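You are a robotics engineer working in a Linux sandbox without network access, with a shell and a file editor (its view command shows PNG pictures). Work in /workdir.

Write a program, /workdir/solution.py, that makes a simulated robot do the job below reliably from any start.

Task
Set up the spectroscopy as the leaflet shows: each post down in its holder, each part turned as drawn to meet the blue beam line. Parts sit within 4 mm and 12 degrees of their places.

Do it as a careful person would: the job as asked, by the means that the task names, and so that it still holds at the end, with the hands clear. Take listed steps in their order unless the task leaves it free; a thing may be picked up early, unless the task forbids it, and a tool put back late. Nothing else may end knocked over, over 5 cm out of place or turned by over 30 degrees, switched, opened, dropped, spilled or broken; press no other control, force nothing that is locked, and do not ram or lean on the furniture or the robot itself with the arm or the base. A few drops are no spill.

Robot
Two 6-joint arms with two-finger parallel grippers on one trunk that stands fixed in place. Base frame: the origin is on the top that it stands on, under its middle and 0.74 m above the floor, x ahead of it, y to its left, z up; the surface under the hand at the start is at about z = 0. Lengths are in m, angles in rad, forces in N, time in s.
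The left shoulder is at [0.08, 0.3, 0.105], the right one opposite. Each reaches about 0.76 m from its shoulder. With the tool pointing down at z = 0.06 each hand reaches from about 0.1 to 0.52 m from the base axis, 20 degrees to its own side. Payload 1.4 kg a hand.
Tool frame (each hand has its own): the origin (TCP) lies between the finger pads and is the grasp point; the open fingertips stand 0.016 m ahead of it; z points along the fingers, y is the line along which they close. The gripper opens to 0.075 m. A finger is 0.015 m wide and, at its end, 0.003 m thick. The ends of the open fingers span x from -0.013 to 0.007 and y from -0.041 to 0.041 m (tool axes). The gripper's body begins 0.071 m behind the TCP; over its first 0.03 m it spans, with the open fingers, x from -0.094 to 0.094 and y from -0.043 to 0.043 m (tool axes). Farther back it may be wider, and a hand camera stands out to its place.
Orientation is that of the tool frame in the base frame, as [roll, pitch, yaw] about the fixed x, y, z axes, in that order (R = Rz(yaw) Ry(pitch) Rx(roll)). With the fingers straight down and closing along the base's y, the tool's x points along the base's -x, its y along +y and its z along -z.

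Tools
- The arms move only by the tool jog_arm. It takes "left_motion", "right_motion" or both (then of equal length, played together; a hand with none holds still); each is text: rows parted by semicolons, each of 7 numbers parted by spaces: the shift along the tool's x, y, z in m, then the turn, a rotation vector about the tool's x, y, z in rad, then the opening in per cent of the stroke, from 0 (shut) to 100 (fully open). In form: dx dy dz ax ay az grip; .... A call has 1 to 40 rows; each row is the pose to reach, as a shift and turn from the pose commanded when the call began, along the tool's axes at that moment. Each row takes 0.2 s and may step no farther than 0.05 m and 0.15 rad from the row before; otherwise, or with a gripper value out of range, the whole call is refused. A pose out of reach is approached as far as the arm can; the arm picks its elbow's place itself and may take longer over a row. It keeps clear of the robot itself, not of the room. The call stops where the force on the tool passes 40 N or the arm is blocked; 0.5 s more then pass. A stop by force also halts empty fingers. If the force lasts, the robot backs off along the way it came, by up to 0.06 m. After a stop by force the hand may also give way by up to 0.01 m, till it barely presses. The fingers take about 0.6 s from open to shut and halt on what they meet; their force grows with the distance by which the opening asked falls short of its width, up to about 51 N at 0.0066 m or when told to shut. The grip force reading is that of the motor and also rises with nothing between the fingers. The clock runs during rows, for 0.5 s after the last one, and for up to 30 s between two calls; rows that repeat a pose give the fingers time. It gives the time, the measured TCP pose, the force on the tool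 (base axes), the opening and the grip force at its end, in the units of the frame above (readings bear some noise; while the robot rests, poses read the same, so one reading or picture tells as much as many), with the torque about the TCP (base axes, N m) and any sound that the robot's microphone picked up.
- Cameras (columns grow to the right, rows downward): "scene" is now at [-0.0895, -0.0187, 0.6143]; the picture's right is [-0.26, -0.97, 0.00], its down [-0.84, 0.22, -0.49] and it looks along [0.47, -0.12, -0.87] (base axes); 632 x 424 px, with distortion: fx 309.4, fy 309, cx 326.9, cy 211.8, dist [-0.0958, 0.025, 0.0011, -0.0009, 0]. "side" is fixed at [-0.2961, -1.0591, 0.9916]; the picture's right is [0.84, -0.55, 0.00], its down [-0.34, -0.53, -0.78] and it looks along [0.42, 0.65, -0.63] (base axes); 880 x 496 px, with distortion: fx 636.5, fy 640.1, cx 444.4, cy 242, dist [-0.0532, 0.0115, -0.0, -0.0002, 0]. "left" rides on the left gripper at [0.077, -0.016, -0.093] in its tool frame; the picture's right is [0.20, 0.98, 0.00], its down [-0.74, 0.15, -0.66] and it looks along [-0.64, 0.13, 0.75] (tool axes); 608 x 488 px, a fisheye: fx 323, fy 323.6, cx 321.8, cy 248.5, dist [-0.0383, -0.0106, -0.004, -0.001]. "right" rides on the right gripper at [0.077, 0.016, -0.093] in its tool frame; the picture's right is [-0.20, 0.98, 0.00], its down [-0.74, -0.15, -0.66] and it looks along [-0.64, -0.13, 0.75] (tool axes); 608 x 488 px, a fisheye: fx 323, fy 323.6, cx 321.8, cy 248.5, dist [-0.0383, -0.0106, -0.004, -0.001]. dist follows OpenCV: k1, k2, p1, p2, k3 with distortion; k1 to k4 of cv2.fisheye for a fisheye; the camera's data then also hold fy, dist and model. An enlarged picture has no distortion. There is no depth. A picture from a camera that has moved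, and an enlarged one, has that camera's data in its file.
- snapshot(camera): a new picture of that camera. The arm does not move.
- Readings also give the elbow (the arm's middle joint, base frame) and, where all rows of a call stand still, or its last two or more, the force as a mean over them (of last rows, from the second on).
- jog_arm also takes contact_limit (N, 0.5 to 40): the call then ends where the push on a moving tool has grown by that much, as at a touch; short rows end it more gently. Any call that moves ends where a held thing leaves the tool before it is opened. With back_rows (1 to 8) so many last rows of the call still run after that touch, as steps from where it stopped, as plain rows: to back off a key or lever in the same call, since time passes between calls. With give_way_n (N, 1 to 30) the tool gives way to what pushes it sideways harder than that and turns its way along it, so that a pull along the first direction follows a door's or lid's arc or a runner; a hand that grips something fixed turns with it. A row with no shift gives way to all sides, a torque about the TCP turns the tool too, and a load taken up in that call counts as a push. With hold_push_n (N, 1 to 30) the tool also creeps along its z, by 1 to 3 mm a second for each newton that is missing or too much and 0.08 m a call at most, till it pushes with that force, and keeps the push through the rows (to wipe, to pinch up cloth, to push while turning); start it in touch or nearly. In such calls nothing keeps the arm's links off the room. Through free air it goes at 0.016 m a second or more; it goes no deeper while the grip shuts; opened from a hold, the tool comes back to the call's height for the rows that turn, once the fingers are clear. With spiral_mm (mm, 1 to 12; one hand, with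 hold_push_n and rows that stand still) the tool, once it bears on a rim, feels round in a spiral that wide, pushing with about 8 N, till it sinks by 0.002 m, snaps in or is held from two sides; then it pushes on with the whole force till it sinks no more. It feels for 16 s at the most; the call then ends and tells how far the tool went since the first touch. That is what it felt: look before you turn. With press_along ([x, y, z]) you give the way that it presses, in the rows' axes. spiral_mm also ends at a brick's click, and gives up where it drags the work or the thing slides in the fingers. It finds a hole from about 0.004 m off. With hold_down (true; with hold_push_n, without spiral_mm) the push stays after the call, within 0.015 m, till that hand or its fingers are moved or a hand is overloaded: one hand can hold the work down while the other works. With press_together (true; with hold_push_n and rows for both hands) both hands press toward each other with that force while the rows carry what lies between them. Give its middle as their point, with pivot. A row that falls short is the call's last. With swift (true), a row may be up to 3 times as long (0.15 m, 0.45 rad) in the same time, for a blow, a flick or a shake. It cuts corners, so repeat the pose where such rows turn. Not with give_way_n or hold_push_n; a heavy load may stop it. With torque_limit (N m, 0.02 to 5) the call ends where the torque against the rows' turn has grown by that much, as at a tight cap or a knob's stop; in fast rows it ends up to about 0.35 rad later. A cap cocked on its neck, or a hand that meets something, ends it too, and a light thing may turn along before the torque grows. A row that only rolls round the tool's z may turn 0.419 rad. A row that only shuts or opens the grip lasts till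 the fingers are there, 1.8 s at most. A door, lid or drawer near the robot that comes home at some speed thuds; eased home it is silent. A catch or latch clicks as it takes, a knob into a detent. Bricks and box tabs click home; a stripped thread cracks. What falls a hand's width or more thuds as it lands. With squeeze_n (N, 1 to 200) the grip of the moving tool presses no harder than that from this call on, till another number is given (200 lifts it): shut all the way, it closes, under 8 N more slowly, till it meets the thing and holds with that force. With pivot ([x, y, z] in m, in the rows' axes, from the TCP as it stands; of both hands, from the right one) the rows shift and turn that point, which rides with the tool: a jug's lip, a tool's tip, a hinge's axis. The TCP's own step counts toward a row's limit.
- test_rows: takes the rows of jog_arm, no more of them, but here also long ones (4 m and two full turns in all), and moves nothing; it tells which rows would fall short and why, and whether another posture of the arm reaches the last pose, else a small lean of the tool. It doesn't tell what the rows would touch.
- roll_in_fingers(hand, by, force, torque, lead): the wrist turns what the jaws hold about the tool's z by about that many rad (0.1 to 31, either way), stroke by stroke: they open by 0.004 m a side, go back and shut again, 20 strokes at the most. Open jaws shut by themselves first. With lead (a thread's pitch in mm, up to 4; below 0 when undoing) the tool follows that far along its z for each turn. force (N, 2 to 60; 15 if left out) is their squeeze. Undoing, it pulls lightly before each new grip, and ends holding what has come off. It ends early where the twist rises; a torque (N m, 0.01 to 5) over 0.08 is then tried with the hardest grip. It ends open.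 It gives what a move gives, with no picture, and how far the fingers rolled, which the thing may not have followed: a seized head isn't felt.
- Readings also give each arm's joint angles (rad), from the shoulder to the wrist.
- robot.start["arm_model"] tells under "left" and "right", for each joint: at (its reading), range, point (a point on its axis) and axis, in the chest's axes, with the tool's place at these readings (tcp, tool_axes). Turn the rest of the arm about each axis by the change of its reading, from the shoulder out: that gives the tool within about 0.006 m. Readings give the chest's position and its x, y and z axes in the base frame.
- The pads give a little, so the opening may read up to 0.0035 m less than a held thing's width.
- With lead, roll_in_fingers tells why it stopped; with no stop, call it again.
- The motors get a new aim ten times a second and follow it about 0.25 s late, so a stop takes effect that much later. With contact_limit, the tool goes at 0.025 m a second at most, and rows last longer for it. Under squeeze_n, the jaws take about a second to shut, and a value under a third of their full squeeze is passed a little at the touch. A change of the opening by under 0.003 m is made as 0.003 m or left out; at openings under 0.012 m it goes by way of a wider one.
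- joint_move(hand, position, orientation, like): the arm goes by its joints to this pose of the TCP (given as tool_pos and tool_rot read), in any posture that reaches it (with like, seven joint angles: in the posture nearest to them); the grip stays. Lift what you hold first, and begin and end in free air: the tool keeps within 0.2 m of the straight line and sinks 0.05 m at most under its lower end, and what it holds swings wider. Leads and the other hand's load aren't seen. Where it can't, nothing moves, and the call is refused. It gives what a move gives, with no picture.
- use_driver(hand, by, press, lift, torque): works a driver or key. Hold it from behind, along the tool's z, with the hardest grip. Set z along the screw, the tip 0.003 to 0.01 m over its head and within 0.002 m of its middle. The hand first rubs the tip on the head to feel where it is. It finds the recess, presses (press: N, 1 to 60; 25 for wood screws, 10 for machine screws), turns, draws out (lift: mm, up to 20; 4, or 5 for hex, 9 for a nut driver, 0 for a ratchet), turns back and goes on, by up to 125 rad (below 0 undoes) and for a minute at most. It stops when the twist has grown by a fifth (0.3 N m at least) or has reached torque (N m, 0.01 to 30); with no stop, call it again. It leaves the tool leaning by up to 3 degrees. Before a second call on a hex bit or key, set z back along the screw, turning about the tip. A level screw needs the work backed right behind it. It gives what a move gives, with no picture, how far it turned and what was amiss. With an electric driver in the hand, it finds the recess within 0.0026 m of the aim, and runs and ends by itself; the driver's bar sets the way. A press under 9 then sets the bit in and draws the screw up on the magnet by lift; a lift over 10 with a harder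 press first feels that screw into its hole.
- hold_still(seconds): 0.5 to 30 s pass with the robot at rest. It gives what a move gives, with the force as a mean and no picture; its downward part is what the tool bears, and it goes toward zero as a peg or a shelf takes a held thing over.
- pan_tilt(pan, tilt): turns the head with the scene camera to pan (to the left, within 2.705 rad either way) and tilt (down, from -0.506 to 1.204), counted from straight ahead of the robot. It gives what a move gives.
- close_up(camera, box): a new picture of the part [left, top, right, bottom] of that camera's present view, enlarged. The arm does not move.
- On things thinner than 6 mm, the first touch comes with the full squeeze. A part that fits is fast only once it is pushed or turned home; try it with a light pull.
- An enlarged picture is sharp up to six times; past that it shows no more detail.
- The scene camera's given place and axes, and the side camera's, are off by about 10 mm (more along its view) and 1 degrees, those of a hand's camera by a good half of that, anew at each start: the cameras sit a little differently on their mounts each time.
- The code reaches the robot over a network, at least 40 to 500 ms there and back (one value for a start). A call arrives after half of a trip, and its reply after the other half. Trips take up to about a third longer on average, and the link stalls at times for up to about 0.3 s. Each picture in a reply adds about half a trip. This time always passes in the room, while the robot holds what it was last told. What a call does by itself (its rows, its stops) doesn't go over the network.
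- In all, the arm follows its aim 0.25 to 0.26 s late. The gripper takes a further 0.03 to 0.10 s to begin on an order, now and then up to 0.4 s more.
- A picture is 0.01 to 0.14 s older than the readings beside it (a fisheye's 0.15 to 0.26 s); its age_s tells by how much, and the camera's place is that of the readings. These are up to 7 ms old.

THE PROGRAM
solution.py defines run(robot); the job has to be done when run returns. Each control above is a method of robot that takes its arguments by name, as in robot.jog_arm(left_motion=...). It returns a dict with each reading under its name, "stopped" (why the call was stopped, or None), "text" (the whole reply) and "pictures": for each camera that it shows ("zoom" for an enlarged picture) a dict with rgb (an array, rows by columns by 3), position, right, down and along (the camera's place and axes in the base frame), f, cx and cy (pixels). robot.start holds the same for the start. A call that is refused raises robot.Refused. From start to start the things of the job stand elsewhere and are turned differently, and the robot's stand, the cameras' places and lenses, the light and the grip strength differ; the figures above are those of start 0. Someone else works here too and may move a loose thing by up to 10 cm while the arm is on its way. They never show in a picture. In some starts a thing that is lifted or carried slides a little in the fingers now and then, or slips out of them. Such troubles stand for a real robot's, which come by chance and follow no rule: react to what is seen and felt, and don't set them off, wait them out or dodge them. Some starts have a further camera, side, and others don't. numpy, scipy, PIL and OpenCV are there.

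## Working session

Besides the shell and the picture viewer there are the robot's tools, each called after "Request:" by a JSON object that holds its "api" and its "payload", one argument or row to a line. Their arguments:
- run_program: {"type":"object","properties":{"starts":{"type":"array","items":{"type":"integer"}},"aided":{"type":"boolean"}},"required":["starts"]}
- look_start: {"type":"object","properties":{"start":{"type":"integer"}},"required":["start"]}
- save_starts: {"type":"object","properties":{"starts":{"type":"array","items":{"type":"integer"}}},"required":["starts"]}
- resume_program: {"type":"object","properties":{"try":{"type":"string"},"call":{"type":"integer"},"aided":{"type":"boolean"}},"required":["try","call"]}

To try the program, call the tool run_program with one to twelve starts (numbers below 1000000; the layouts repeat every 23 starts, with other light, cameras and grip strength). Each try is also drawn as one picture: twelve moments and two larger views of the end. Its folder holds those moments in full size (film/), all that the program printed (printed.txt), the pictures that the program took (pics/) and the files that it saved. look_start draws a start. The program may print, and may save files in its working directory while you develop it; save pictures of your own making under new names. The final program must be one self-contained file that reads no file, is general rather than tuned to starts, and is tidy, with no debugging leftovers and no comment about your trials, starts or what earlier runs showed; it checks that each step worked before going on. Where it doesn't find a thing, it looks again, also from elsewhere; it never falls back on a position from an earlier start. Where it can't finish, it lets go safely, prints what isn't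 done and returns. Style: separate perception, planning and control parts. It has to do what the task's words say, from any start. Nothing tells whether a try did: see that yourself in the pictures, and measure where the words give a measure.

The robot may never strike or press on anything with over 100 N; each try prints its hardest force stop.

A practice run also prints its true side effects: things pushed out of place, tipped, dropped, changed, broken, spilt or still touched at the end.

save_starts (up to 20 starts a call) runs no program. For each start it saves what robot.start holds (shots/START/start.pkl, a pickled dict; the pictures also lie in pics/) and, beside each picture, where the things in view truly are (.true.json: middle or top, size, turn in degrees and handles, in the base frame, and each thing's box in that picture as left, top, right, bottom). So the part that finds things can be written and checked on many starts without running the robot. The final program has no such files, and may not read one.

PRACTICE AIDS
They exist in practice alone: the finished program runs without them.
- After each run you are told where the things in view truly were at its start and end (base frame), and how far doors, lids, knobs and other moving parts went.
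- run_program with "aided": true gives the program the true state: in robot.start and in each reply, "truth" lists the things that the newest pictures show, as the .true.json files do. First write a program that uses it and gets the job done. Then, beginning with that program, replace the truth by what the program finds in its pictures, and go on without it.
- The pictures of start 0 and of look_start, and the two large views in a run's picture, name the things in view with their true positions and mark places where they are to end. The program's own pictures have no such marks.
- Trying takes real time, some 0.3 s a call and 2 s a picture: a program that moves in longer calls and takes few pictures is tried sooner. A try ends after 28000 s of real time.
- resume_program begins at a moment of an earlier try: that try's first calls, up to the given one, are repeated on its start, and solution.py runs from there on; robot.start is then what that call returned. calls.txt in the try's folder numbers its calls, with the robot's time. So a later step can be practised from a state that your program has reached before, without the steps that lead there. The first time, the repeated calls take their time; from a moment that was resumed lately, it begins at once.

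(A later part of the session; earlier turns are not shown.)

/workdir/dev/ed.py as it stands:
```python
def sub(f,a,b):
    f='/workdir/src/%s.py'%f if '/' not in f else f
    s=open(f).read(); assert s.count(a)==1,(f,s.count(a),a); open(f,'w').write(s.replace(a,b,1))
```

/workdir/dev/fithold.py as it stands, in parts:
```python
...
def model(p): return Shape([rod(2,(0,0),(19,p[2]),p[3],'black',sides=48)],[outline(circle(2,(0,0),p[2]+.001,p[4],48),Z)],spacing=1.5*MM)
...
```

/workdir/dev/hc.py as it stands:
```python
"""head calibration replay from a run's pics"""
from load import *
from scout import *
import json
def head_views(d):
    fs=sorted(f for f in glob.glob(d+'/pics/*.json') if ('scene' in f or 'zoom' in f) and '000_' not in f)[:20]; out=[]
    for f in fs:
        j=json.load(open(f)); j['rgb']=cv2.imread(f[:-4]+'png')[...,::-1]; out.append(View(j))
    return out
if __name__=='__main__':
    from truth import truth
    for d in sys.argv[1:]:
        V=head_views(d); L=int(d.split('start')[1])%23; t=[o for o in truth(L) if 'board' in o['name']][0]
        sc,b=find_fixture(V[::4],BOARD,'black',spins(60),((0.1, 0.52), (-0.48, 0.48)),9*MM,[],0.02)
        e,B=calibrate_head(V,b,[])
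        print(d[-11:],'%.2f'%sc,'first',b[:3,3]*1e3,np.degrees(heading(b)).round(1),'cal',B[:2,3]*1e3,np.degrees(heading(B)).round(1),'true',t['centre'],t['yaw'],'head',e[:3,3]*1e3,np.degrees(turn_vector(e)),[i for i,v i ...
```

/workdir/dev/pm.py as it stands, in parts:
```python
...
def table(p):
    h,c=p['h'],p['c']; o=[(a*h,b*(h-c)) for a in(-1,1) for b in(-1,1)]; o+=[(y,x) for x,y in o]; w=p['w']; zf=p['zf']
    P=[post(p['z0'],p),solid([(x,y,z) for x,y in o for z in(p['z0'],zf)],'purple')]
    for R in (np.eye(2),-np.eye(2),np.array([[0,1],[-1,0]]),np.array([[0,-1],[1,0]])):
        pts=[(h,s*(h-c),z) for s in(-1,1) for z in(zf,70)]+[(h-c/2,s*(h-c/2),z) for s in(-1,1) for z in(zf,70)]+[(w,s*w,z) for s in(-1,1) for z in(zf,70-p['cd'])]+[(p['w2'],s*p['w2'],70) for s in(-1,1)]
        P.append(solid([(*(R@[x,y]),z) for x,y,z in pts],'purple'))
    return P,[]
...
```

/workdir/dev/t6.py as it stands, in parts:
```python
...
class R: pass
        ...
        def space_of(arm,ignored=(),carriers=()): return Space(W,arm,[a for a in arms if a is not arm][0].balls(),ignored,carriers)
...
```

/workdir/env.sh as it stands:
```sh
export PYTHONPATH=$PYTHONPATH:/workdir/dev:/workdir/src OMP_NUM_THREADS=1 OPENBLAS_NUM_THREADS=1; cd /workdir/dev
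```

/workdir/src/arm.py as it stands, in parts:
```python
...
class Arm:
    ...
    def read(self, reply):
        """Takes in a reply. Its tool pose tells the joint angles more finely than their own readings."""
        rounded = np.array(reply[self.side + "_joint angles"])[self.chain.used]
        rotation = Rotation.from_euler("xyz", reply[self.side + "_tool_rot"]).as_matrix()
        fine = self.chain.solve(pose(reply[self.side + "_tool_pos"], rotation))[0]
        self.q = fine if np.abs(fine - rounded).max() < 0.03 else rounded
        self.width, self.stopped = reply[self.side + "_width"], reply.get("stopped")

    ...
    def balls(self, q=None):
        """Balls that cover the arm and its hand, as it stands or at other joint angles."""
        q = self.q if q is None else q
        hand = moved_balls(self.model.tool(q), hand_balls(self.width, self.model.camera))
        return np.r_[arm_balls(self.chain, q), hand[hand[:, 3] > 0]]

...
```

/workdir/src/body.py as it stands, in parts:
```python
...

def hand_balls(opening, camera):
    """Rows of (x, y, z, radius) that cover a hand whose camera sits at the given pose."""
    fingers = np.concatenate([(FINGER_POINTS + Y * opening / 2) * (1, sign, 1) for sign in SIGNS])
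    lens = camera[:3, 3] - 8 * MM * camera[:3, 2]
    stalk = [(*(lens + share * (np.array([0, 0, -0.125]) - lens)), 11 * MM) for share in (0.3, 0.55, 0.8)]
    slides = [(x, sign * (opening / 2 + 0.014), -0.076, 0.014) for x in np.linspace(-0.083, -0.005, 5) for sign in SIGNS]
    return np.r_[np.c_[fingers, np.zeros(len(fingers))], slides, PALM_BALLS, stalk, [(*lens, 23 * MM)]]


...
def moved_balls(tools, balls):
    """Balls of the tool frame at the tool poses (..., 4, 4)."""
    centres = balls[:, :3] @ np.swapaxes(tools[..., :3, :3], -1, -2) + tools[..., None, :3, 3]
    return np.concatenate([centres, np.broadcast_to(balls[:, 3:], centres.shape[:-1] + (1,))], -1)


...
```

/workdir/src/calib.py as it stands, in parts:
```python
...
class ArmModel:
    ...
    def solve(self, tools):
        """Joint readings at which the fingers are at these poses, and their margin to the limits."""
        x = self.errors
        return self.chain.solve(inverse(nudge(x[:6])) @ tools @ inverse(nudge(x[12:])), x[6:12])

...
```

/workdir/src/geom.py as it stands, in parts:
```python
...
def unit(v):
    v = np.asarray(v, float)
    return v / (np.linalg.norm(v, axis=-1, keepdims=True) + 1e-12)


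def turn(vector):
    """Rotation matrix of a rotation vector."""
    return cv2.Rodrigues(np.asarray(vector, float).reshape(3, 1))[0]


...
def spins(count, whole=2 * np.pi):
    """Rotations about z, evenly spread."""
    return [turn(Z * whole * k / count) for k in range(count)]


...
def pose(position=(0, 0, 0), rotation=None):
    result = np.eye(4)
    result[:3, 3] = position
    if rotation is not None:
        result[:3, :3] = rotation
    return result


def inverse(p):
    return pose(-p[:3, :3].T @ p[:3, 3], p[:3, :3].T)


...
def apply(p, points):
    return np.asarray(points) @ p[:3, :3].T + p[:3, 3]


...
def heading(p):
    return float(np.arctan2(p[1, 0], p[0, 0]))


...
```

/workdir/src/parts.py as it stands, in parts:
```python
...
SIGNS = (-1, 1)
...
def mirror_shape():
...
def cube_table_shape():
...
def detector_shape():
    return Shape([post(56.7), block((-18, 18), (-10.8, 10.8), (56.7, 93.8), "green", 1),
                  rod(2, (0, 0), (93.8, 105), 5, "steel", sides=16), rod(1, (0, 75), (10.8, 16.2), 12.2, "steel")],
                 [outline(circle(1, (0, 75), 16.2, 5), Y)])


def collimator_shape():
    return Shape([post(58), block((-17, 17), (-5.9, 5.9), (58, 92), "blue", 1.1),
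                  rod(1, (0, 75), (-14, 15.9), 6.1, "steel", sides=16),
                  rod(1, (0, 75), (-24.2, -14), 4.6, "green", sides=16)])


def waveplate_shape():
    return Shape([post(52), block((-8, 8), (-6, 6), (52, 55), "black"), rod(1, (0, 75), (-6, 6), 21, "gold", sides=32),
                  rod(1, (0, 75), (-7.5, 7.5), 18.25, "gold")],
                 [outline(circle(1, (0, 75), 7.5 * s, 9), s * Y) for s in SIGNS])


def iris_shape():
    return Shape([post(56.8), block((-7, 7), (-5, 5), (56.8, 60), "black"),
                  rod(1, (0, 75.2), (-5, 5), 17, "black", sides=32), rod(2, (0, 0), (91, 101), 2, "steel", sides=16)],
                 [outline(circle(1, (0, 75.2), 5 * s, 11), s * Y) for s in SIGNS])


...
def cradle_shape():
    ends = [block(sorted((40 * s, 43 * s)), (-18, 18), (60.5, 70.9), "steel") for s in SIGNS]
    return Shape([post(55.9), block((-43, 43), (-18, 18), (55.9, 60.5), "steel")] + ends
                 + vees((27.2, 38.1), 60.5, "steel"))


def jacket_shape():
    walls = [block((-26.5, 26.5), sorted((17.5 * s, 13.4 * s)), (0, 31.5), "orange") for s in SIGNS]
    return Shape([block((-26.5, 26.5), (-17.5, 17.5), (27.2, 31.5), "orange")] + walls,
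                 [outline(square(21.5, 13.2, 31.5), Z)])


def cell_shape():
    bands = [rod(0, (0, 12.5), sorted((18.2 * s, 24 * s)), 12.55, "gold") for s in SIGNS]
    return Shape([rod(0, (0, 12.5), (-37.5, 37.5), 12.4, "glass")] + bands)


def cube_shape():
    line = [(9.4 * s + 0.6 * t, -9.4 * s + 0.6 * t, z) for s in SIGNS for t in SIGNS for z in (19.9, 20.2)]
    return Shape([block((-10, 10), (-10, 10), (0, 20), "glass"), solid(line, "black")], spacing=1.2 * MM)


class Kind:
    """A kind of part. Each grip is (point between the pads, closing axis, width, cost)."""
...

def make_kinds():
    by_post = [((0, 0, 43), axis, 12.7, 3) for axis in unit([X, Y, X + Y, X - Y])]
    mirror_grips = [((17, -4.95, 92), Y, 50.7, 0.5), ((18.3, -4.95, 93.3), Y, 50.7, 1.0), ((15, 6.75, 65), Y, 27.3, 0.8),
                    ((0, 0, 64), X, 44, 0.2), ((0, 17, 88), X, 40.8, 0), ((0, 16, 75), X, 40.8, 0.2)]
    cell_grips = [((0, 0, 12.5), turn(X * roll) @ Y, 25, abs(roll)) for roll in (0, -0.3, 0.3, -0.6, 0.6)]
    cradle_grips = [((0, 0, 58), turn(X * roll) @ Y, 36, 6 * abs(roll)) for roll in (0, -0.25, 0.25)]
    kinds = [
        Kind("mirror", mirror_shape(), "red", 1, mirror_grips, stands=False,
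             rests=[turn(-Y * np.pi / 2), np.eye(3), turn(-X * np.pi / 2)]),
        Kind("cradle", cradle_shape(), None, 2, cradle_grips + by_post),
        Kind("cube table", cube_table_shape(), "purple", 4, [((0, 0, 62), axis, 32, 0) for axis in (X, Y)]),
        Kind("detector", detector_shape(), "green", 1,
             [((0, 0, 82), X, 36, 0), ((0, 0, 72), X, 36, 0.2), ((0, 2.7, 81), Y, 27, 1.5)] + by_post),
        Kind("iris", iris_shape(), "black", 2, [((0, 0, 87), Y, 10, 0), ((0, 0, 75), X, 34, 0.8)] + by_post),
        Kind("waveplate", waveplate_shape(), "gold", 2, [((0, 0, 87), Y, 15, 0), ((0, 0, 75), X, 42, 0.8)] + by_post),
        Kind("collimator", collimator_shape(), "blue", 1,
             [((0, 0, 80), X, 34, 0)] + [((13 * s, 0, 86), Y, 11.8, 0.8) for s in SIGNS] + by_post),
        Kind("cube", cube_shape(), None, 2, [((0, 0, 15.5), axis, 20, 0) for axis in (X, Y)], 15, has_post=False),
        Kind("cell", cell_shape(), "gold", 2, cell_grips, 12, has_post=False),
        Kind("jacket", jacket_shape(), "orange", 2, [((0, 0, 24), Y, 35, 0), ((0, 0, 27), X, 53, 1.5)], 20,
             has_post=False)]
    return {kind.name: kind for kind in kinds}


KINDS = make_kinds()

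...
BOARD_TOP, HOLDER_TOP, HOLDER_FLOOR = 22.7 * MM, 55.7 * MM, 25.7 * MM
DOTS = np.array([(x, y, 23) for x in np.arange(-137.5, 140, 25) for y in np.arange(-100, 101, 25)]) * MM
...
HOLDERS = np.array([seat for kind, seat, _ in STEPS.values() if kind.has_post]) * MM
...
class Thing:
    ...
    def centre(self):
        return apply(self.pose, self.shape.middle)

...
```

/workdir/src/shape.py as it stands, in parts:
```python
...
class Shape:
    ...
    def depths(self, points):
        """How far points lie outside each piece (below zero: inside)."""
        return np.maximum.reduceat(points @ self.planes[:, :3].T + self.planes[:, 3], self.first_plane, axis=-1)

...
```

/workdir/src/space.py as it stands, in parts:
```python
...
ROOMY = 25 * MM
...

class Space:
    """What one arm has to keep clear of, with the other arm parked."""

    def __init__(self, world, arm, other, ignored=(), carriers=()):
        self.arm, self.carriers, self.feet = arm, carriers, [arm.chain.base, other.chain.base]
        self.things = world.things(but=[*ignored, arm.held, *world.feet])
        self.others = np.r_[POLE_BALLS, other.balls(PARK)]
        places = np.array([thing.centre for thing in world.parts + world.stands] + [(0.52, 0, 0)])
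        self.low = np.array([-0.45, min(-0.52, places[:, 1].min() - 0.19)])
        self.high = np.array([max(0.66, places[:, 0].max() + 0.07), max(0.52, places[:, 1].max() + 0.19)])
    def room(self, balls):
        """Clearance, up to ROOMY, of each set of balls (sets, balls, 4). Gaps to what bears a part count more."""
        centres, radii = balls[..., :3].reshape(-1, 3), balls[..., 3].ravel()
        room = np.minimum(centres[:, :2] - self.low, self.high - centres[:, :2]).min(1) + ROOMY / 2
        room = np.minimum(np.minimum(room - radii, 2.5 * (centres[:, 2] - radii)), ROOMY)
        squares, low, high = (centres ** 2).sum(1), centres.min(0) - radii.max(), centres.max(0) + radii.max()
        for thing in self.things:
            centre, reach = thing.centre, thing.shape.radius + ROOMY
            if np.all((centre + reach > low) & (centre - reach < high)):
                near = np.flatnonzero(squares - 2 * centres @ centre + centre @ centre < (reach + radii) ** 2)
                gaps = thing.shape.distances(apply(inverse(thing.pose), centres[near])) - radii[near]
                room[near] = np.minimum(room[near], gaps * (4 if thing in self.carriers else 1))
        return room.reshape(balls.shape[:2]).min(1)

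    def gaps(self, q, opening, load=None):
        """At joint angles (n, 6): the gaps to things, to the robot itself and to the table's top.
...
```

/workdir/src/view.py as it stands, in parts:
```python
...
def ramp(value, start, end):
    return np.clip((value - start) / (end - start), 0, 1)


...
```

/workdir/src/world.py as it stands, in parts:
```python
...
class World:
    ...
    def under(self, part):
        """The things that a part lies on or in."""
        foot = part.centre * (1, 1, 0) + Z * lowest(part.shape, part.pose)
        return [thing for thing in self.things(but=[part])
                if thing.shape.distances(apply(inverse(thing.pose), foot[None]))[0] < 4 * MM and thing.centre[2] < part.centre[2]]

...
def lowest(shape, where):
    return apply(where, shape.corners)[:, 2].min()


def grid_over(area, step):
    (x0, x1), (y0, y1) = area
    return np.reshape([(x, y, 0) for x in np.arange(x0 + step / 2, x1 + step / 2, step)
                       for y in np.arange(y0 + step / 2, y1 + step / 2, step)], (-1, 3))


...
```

```bash
. /workdir/env.sh
python - <<'E'
from ed import sub
s=open('/workdir/src/parts.py').read()
i=s.index('def make_kinds():'); j=s.index('KINDS = make_kinds()')
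s=s[:i]+'''def mirror_grips():
    return ([((17, -4.95, 92), Y, 50.7, 0.5), ((-17, -4.95, 58), Y, 50.7, 1.0), ((15, 6.75, 65), Y, 27.3, 0.8),
             ((-14, 15.95, 89), Y, 8.9, 1.5), ((0, 0, 64), X, 44, 0.2), ((0, 17, 88), X, 40.8, 0),
             ((0, 16, 75), X, 40.8, 0.2), ((17.5, 0, 75), Z, 44, 0.8)]
            + [((x, 17, 75), Z, 40.8, 0.8) for x in (-14, 0, 14)])


def make_kinds():
    by_post = [((0, 0, z), spin @ X, 12.7, cost) for spin in spins(12, np.pi) for z, cost in ((43, 2.5),)]
    cell_grips = [((x, 0, 12.5), spin @ Y, 25, abs(x) / 10) for x in (0, -21, 21)
                  for spin in (turn(X * roll) for roll in np.arange(-4, 5) * np.pi / 12)]
    cradle_grips = ([((x, 0, 58), turn(X * roll) @ Y, 36, 6 * abs(roll) + abs(x) / 12)
                     for x, roll in ((0, 0), (0, -0.25), (0, 0.25), (-16, 0), (16, 0))]
                    + [((35.1 * s, 12 * t, 66), X, 15.8, 3) for s in SIGNS for t in SIGNS])
    cube_grips = ([((0, 0, 15.5), axis, 20, 0) for axis in (X, Y)] + [((0, 0, 10), Z, 20, 2)]
                  + [(4.5 * s * np.cross(Z, axis) + Z * z, axis, 20, 1) for axis in (X, Y) for s in SIGNS
                     for z in (5.5, 14.5)])
    jacket_grips = [((0, 0, 24), Y, 35, 0), ((0, 0, 27), X, 53, 1.5), ((0, 0, 8), Y, 35, 2)] + [
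        (point, axis, width, 1.5) for s in SIGNS for point, axis, width in
        (((17 * s, 0, 24), Y, 35), ((0, 15.4 * s, 24), X, 53), ((0, 15.4 * s, 8), X, 53))]
    kinds = [
        Kind("mirror", mirror_shape(), "red", 1, mirror_grips() + by_post, stands=False,
             rests=[turn(-Y * np.pi / 2), np.eye(3), turn(-X * np.pi / 2)]),
        Kind("cradle", cradle_shape(), None, 2, cradle_grips + by_post),
        Kind("cube table", cube_table_shape(), "purple", 4, [((0, 0, 62), axis, 32, 0) for axis in (X, Y)] + by_post),
        Kind("detector", detector_shape(), "green", 1,
             [((0, 0, 82), X, 36, 0), ((0, 0, 72), X, 36, 0.2), ((0, 2.7, 81), Y, 27, 1.5)]
             + [((13 * s, 0, 89), Y, 21.6, 1.2) for s in SIGNS] + by_post),
        Kind("iris", iris_shape(), "black", 2,
             [((0, 0, 87), Y, 10, 0), ((0, 0, 75), X, 34, 0.8)]
             + [((10 * s, 0, 82), Y, 10, 0.5) for s in SIGNS] + by_post),
        Kind("waveplate", waveplate_shape(), "gold", 2,
             [((0, 0, 87), Y, 15, 0), ((0, 0, 75), X, 42, 0.8)]
             + [((10 * s, 0, 83), Y, 15, 0.5) for s in SIGNS] + by_post),
        Kind("collimator", collimator_shape(), "blue", 1,
             [((0, 0, 80), X, 34, 0)] + [((13 * s, 0, 86), Y, 11.8, 0.8) for s in SIGNS] + by_post),
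        Kind("cube", cube_shape(), None, 2, cube_grips, 15, has_post=False),
        Kind("cell", cell_shape(), "gold", 2, cell_grips, 12, has_post=False),
        Kind("jacket", jacket_shape(), "orange", 2, jacket_grips, 20, has_post=False)]
    return {kind.name: kind for kind in kinds}


'''+s[j:]
s=s.replace("[((0, 0, z), spin @ X, 12.7, cost) for spin in spins(12, np.pi) for z, cost in ((43, 2.5),)]","[((0, 0, 43), spin @ X, 12.7, 2.5) for spin in spins(12, np.pi)]")
open('/workdir/src/parts.py','w').write(s)
sub('space',"np.minimum(np.minimum(room - radii, 2.5 * (centres[:, 2] - radii)), ROOMY)","np.minimum(np.minimum(room - radii, borne(centres[:, 2] - radii)), ROOMY)")
sub('space',"gaps * (4 if thing in self.carriers else 1))","borne(gaps) if thing in self.carriers else gaps)")
sub('space','''class Space:
''','''def borne(gaps):
    """Gaps to what bears a part count for more, as they are well known and a touch does no harm."""
    return 3 * gaps + 2 * MM


class Space:
''')
sub('space','''(sets, balls, 4). Gaps to what bears a part count more."""''','''(sets, balls, 4)."""''')
E
cat > ../src/plan.py <<'E'
from space import *
#--
# ======================================================================
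# Planning, part 2: grasps, and the transfers that take a part to its place
# ======================================================================

BACK = 38 * MM
TIGHT = 2.5 * MM
TRANSFER_COST = 3.0
# How much wider than a part the fingers open, and where on their pads they take it, each with its cost.
SLACKS = ((16 * MM, 0.0), (8 * MM, 1.0))
PAD_POINTS = ((PAD, 0.0), (np.array([-0.5, 0, 11]) * MM, 0.9), (np.array([0.5, 0, 14.5]) * MM, 3.0))


class Grasp:
    """A pose of the tool in a part's frame. The part's own shape leaves the fingers so much slack."""

    def __init__(self, tool, width, slack, cost):
        self.tool, self.width, self.slack, self.cost = tool, width, slack, cost


@lru_cache(maxsize=None)
def grasps_of(kind):
    """Every way, in steps of 15 degrees, to bring the fingers to one of a kind's grips."""
    grasps, shape, camera = [], kind.shape, pose((0.077, 0, -0.094))

    def is_clear(tool, balls):
        centres = apply(tool, balls[:, :3])
        near = np.all(np.abs(centres - shape.middle) < shape.high - shape.middle + 1.2 * balls[:, 3:] + MM, axis=1)
        return not near.any() or (shape.distances(centres[near]) - 1.2 * balls[near, 3]).min() > MM

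    def is_flat(point, axis, width, along):
        faces = point - 6 * MM * along + np.outer(SIGNS, axis) * width / 2
        return shape.depths(faces).min(1).max() < 0.7 * MM

    for point, axis, width, cost in kind.grips:
        shut = hand_balls(width + 3 * MM, camera)
        sweeps = [np.concatenate([hand_balls(width + slack * share, camera) - (0, 0, back, 0) for share in (0.6, 1)
                                  for back in (0, 7 * MM, 15 * MM, 25 * MM, BACK)]) for slack, _ in SLACKS]
        first = unit(np.cross(axis, X if abs(axis[0]) < 0.9 else Y))
        for closing, along in ((s * axis, turn(axis * k * np.pi / 12) @ first) for s in SIGNS for k in range(24)):
            axes = np.c_[np.cross(closing, along), closing, along]
            for pad, surcharge in PAD_POINTS[:2 + is_flat(point, axis, width, along)]:
                tool = pose(point - axes @ pad, axes)
                if (along[2] < 0.3 or not kind.has_post or not kind.stands) and is_clear(tool, shut):
                    slack = next((slack for (slack, _), sweep in zip(SLACKS, sweeps) if is_clear(tool, sweep)), None)
                    grasps += [Grasp(tool, width, slack, cost + surcharge)] if slack else []
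    return grasps


class Place:
    """A pose in which a part may be left: in a holder (by number), on carriers, or loose."""

    def __init__(self, where, cost=0.0, holder=None, carriers=(), final=False):
        self.pose, self.cost, self.holder, self.carriers, self.final = where, cost, holder, carriers, final
        self.lift = 41 * MM if holder is not None else 30 * MM


class Rating:
    """What each grasp costs each arm at a place: to hold the part there (0), and to lift it too (1).

    Till an entry is checked for room, its cost is the least that it could be."""

    def __init__(self, place, count):
        self.place, self.costs = place, np.full((2, 2, count), np.inf)
        self.q, self.openings = np.zeros((3, 2, count, 6), np.float32), np.zeros((2, count))
        self.checked, self.batch = np.zeros((2, count), bool), 8


class Transfer:
    """One grasp of one arm takes a part from place to place, or swings it round in its holder."""

    def __init__(self, arm, grasp, source, target, openings, cost=0.0, swing=None):
        self.arm, self.grasp, self.source, self.target = arm, grasp, source, target
        self.openings, self.cost, self.swing = openings, cost, swing


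def holder_of(world, part):
    """Number of the holder that a part's post is in, or None."""
    local = inverse(world.board) @ part.pose
    distances = np.linalg.norm(HOLDERS - local[:2, 3], axis=1)
    inside = distances.min() < 5 * MM and local[2, 2] > 0.98 and local[2, 3] < HOLDER_TOP - 5 * MM
    return int(distances.argmin()) if part.kind.has_post and inside else None


def in_holder(world, number, yaw):
    return world.board @ pose((*HOLDERS[number], HOLDER_FLOOR), turn(Z * yaw))


class Planner:
    """Finds the cheapest chain of transfers that brings one part to one of its goals.

    Shunned are tool poses (arm, pose, cost) at which something went wrong before."""

    def __init__(self, world, arms, space_of, part, shunned, ignored=()):
        self.world, self.arms, self.space_of, self.part = world, arms, space_of, part
        self.shunned, self.ignored, self.grasps = shunned, [part, *ignored], list(grasps_of(part.kind))
        self.bearer = next((arm for arm in arms if arm.held is part), None)
        if self.bearer:
            self.grasps.append(Grasp(inverse(self.bearer.hold), self.bearer.grasp.width, self.bearer.grasp.slack, 0.0))
        self.tools, self.widths, self.slacks, self.own_costs = (
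            np.array([getattr(grasp, name) for grasp in self.grasps]) for name in ("tool", "width", "slack", "cost"))
        self.start = self.rate(Place(part.pose, holder=None if self.bearer else holder_of(world, part),
                                     carriers=world.under(part)))
        if self.bearer:
            self.start.costs[:], self.start.checked[:] = np.inf, True
            self.start.costs[1, arms.index(self.bearer), -1] = 0

    def rate(self, place):
        """Rates the grasps at a place by reach and lean alone."""
        rating, tools = Rating(place, len(self.grasps)), place.pose @ self.tools
        tips = np.array([(x, y, 15.5, 0) for x in (-5.3, 6.6) for y in (-1, 1)]) * MM
        heights = [moved_balls(tools, balls)[..., 2] - balls[:, 3] for balls in (tips, HAND_CORNERS)]
        floor = BOARD_TOP if place.holder is not None else 0.0
        numbers = np.flatnonzero((heights[0].min(1) - np.abs(tools[:, 2, 1]) * self.widths / 2 > floor)
                                 & (heights[1].min(1) > floor) & (tools[:, 2, 2] < -0.07))
        tools = tools[numbers]
        for side, arm in enumerate(self.arms):
            q, margins = arm.model.solve(np.array([tools, tools @ pose(-Z * BACK), pose(Z * place.lift) @ tools]))
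            margins = np.minimum.accumulate(np.where(np.abs(q - q[0]).max(2) < 0.8, margins, -1))[1:]
            cost = (np.arccos(-tools[:, 2, 2].clip(-1, 1)) / 0.9) ** 2 + self.own_costs[numbers] / 2
            for tool, surcharge in ((tool, surcharge) for other, tool, surcharge in self.shunned if other is arm):
                apart = np.linalg.norm((tools - tool)[:, :3] / (0.6, 0.6, 0.6, 0.03), axis=(1, 2))
                cost = cost + surcharge * np.exp(-apart ** 2)
            rating.q[:, side, numbers] = q
            rating.costs[:, side, numbers] = np.where(margins > 0.03, cost + 1.5 * ramp(margins, 0.15, 0.03), np.inf)
        return rating

    def check(self, rating, side, order):
        """Adds the cost of lacking room and sight to a batch of an arm's grasps, taken in this order."""
        numbers = order[~rating.checked[side, order] & np.isfinite(rating.costs[0, side, order])][:rating.batch]
        rating.checked[side, numbers], rating.batch = True, min(2 * rating.batch, 128)
        arm, place = self.arms[side], rating.place
        space, least = self.space_of(arm, self.ignored, place.carriers), np.full((2, len(numbers)), np.inf)
        for slack, surcharge in SLACKS:
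            openings = np.minimum(self.widths[numbers] + slack, STROKE)
            worth = (self.slacks[numbers] >= slack) & (least[1] > surcharge + 0.5)
            for opening in np.unique(openings[worth]):
                some = np.flatnonzero(worth & (openings == opening))
                q = rating.q[:, side, numbers[some]].reshape(-1, 6).astype(float)
                room, own = np.minimum.accumulate(space.gaps(q, opening)[:2].reshape(2, 3, -1), axis=1)[:, 1:]
                costs = 5 * ramp(room, 15 * MM, TIGHT) ** 2 + 5 * ramp(own, 30 * MM, 0) ** 2 + surcharge
                costs[(room < TIGHT) | (own < 0)] = np.inf
                better = (costs[1] < least[1, some]) | (np.isinf(least[1, some]) & (costs[0] < least[0, some]))
                least[:, some[better]], rating.openings[side, numbers[some[better]]] = costs[:, better], opening
        if place.holder is not None or place.final:
            cameras = arm.model.tool(rating.q[2, side, numbers].astype(float)) @ arm.model.camera
            sights = apply(self.world.board, DOTS) - cameras[:, None, :3, 3]
            dots = ((unit(sights) @ cameras[:, :3, 2:3])[..., 0] > 0.8).sum(1)
            least += 2 * ramp(dots, 25, 5)
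        rating.costs[:, side, numbers] += least

    def links(self, source, ratings):
        """The best transfer from a rated place to each of the others: (target, cost, costs, ratings passed, swing)."""
        for target in ratings:
            yield target, source.costs[1] + target.costs[1], [source, target], None
        ring = [rating for rating in ratings if rating.place.holder == source.place.holder is not None]
        for sign in SIGNS:
            swings = [(sign * (heading(r.place.pose) - heading(source.place.pose)) + 0.01) % (2 * np.pi) - 0.01
                      for r in ring]
            passed, last_swing, worst = [source], 0.0, source.costs[0]
            for swing, target in sorted(zip(swings, ring), key=lambda pair: pair[0]):
                if swing - last_swing > 0.6:
                    break
                steady = np.abs(target.q[0] - passed[-1].q[0]).max(2) < 1.0
                worst = np.where(steady, np.maximum(worst, target.costs[0]), np.inf)
                passed, last_swing = passed + [target], swing
                yield target, source.costs[0] + worst + 0.2 * swing - 1.0, passed, sign * swing

    def shortest(self, ratings, limit):
        """Cost and links of the cheapest chain by the ratings as they stand."""
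        chains, done = {self.start: (0.0, [])}, set()
        rest = TRANSFER_COST - 1 + min(rating.costs[0].min() for rating in ratings if rating.place.final)
        while len(done) < len(chains):
            source = min((r for r in chains if r not in done), key=lambda r: chains[r][0] + rest * (not r.place.final))
            cost, chain = chains[source]
            if source.place.final:
                return cost, chain
            done.add(source)
            for target, costs, passed, swing in self.links(source, ratings):
                total = cost + TRANSFER_COST + costs.min() + target.place.cost
                if total + rest * (not target.place.final) < limit and total < chains.get(target, (np.inf,))[0]:
                    chains[target] = (total, chain + [(costs, passed, swing)])
        return np.inf, []

    def cheapest(self, ratings, limit=60.0):
        """Checks the room along the cheapest chain till one holds. Gives its cost and its transfers."""
        while True:
            cost, chain = self.shortest(ratings, limit)
            transfers, sure = [], True
            for costs, passed, swing in chain:
                side, number = np.unravel_index(np.argmin(costs), costs.shape)
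                for rating in passed:
                    if not rating.checked[side, number]:
                        self.check(rating, side, np.argsort(costs[side], kind="stable"))
                        sure = False
                ends = passed[0], passed[-1]
                transfers.append(Transfer(self.arms[side], self.grasps[number], *(end.place for end in ends),
                                          [end.openings[side, number] for end in ends], costs[side, number], swing))
            if sure:
                return cost, transfers

    def is_free(self, where, margin, carriers=()):
        points = apply(where, self.part.shape.hull_points)
        return all(thing.shape.distances(apply(inverse(thing.pose), points)).min() > margin
                   for thing in self.world.things(but=[self.part, self.world.plate, *carriers])
                   if np.linalg.norm(thing.centre - points[0]) < thing.shape.radius + 0.15)

    def holder_places(self, number, yaws, cost):
        poses, holder = [in_holder(self.world, number, yaw) for yaw in yaws], self.world.holders[number]
        return [Place(where, cost, number) for where in poses if self.is_free(where, 3 * MM, [holder])]

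    def table_spots(self):
        """Free spots of the table, among the things that are known to stand on it."""
        things, kind = self.world.things(but=[self.part]), self.part.kind
        hull = ConvexHull([thing.centre[:2] for thing in things + [self.part]] + self.world.trodden).equations
        spots, chosen = grid_over(((0.15, 0.55), (-0.6, 0.6)), 0.02), []
        spots = spots[(spots[:, :2] @ hull[:, :2].T + hull[:, 2]).max(1) < 0]
        room = np.min([thing.shape.distances(apply(inverse(thing.pose), spots + Z * z)) for thing in things
                       for z in (0.02, 0.07)], axis=0)
        room = np.minimum(room - kind.shape.radius, 0.05)
        for wish in [self.part.centre] + [(x, y * s, 0) for x, y in ((0.25, 0.05), (0.35, 0.35)) for s in SIGNS]:
            apart = np.min([np.linalg.norm(spots - other, axis=1) for other in chosen + [Z]], axis=0)
            chosen.append(spots[np.argmax(room - 0.15 * np.linalg.norm(spots - wish, axis=1) - (apart < 0.08))])
        return chosen

    def table_places(self):
        """Places on the table, with the part lying as it does or, by a quarter turn at most, nearer to its usual way."""
        shape, kind, up = self.part.shape, self.part.kind, self.part.pose[2, :3]
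        rests = [rest @ twin[:3, :3] for rest in kind.usual_rests + kind.other_rests for twin in kind.symmetries]
        steady = [rest for rest in rests if not kind.has_post or rest[2, 2] < 0.9]
        present = max(steady, key=lambda rest: rest[2] @ up)
        usual = kind.usual_rests[0] if not kind.has_post or not kind.stands else present
        between = max(steady, key=lambda rest: min(rest[2] @ up, rest[2] @ usual[2]))
        chosen = [usual] if kind.name == "cell" and abs(up[0]) < 0.5 else [present, between, usual]
        chosen = [rest for k, rest in enumerate(chosen) if all(rest[2] @ other[2] < 0.99 for other in chosen[:k])]
        poses = [pose(spot - rotation @ shape.middle * (1, 1, 0) - Z * lowest(shape, pose(rotation=rotation)), rotation)
                 for spot in self.table_spots() for rotation in (spin @ rest for rest in chosen for spin in spins(8))]
        return [Place(where, 6.0 if kind.has_post and up[2] > 0.9 else 1.5) for where in poses
                if self.is_free(where, 10 * MM) and self.world.plate.shape.distances(
                    apply(inverse(self.world.board) @ where, shape.hull_points) * (1, 1, 0) + Z * 0.015).min() > 5 * MM]

    def spare_places(self, barred):
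        """Places to leave the part in for a while: empty holders other than the barred ones, and the table."""
        taken = [*barred] + [holder_of(self.world, part) for part in self.world.parts if not part.held]
        numbers = [number for number in range(len(HOLDERS)) if number not in taken and self.part.kind.has_post]
        return [place for number in numbers
                for place in self.holder_places(number, np.arange(6) * np.pi / 3, 1.0)] + self.table_places()

    def leave(self, places):
        """Transfers that bring the part to any one of the places."""
        ratings = [self.rate(Place(p.pose, p.cost, p.holder, p.carriers, final=True)) for p in places]
        transfers = self.cheapest(ratings)[1] if places else []
        for transfer in transfers:
            transfer.target = next(place for place in places if place.pose is transfer.target.pose)
        return transfers

    def plan(self, goals, thorough):
        """Cost and transfers to one of the goals, by way of other places only where that pays."""
        ratings, own = [self.rate(goal) for goal in goals], goals[0].holder
        best = self.cheapest(ratings)
        if own is not None and (best[0] > TRANSFER_COST + 5 or self.start.place.holder == own):
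            yaw = heading(inverse(self.world.board) @ goals[0].pose)
            yaws = [yaw + k * np.pi / 6 for k in range(12) if k % (12 // self.part.kind.fold)]
            ratings += [self.rate(place) for place in self.holder_places(own, yaws, 0.0)]
            best = self.cheapest(ratings)
        if thorough and best[0] > 2 * TRANSFER_COST + 6 and np.isfinite(self.start.costs[1]).any():
            ratings += [self.rate(place) for place in self.spare_places([own])]
            best = self.cheapest(ratings, min(best[0] + 0.01, 60.0))
        return best
E
python - <<'E'
from ed import sub
sub('body','''

def hand_balls(''','''HAND_CORNERS = np.array([(x, y, -86, 17) for x in (-80, -7) for y in (-31, 31)] + [(82, 0, -100, 23)]) * MM


def hand_balls(''')
import time
from plan import *
for k in KINDS.values():
    t=time.time(); g=grasps_of(k); print(k.name,len(g),sum(x.slack<.01 for x in g),'%.1fs'%(time.time()-t),[np.round(r[2],1).tolist() for r in k.other_rests])
E
```

```text
mirror 897 0 0.7s [[-1.0, -0.1, 0.0], [-0.2, -0.9, 0.3], [-0.7, -0.7, 0.0], [-0.3, 0.9, 0.3], [0.6, 0.4, -0.6], [0.1, 0.0, -1.0]]
cradle 440 0 0.3s [[0.0, -1.0, 0.2], [-0.0, 0.0, -1.0], [-0.8, 0.0, 0.6]]
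cube table 288 0 0.2s [[1.0, 0.0, 0.2], [-0.0, 0.0, -1.0]]
detector 416 0 0.2s [[0.0, 1.0, 0.0], [0.0, -1.0, 0.0], [-1.0, 0.0, 0.0], [1.0, 0.0, 0.0], [-0.0, 0.0, -1.0]]
iris 662 0 0.2s [[0.0, -1.0, 0.0], [0.5, -0.9, 0.1], [1.0, 0.0, 0.1], [0.9, -0.5, 0.1]]
waveplate 428 0 0.2s [[0.0, -1.0, 0.0], [1.0, 0.0, 0.2]]
collimator 378 0 0.2s [[0.6, -0.8, 0.1], [-0.6, -0.8, 0.1], [0.0, -1.0, 0.1], [-0.8, 0.6, 0.2], [0.8, 0.6, 0.2], [1.0, 0.0, 0.2], [-1.0, 0.0, 0.2], [0.0, 0.5, -0.8], [-0.0, 0.0, -1.0]]
cube 1572 0 0.3s [[1.0, 0.0, 0.0], [0.0, -1.0, 0.0], [-0.0, 0.0, -1.0]]
cell 1452 0 0.4s [[-1.0, 0.0, 0.0]]
jacket 1136 0 0.2s [[-0.0, 0.0, -1.0], [0.0, 1.0, 0.0], [-1.0, 0.0, 0.0]]
```

```bash
cd /workdir; wc -l src/*.py
```

```text
   186 src/arm.py
    77 src/body.py
   109 src/calib.py
   108 src/fit.py
   119 src/geom.py
    41 src/goals.py
   193 src/hands.py
   103 src/job.py
    71 src/kin.py
   189 src/parts.py
   270 src/plan.py
   267 src/scout.py
   102 src/search.py
   181 src/shape.py
   145 src/space.py
   172 src/view.py
   259 src/world.py
  2592 total
```

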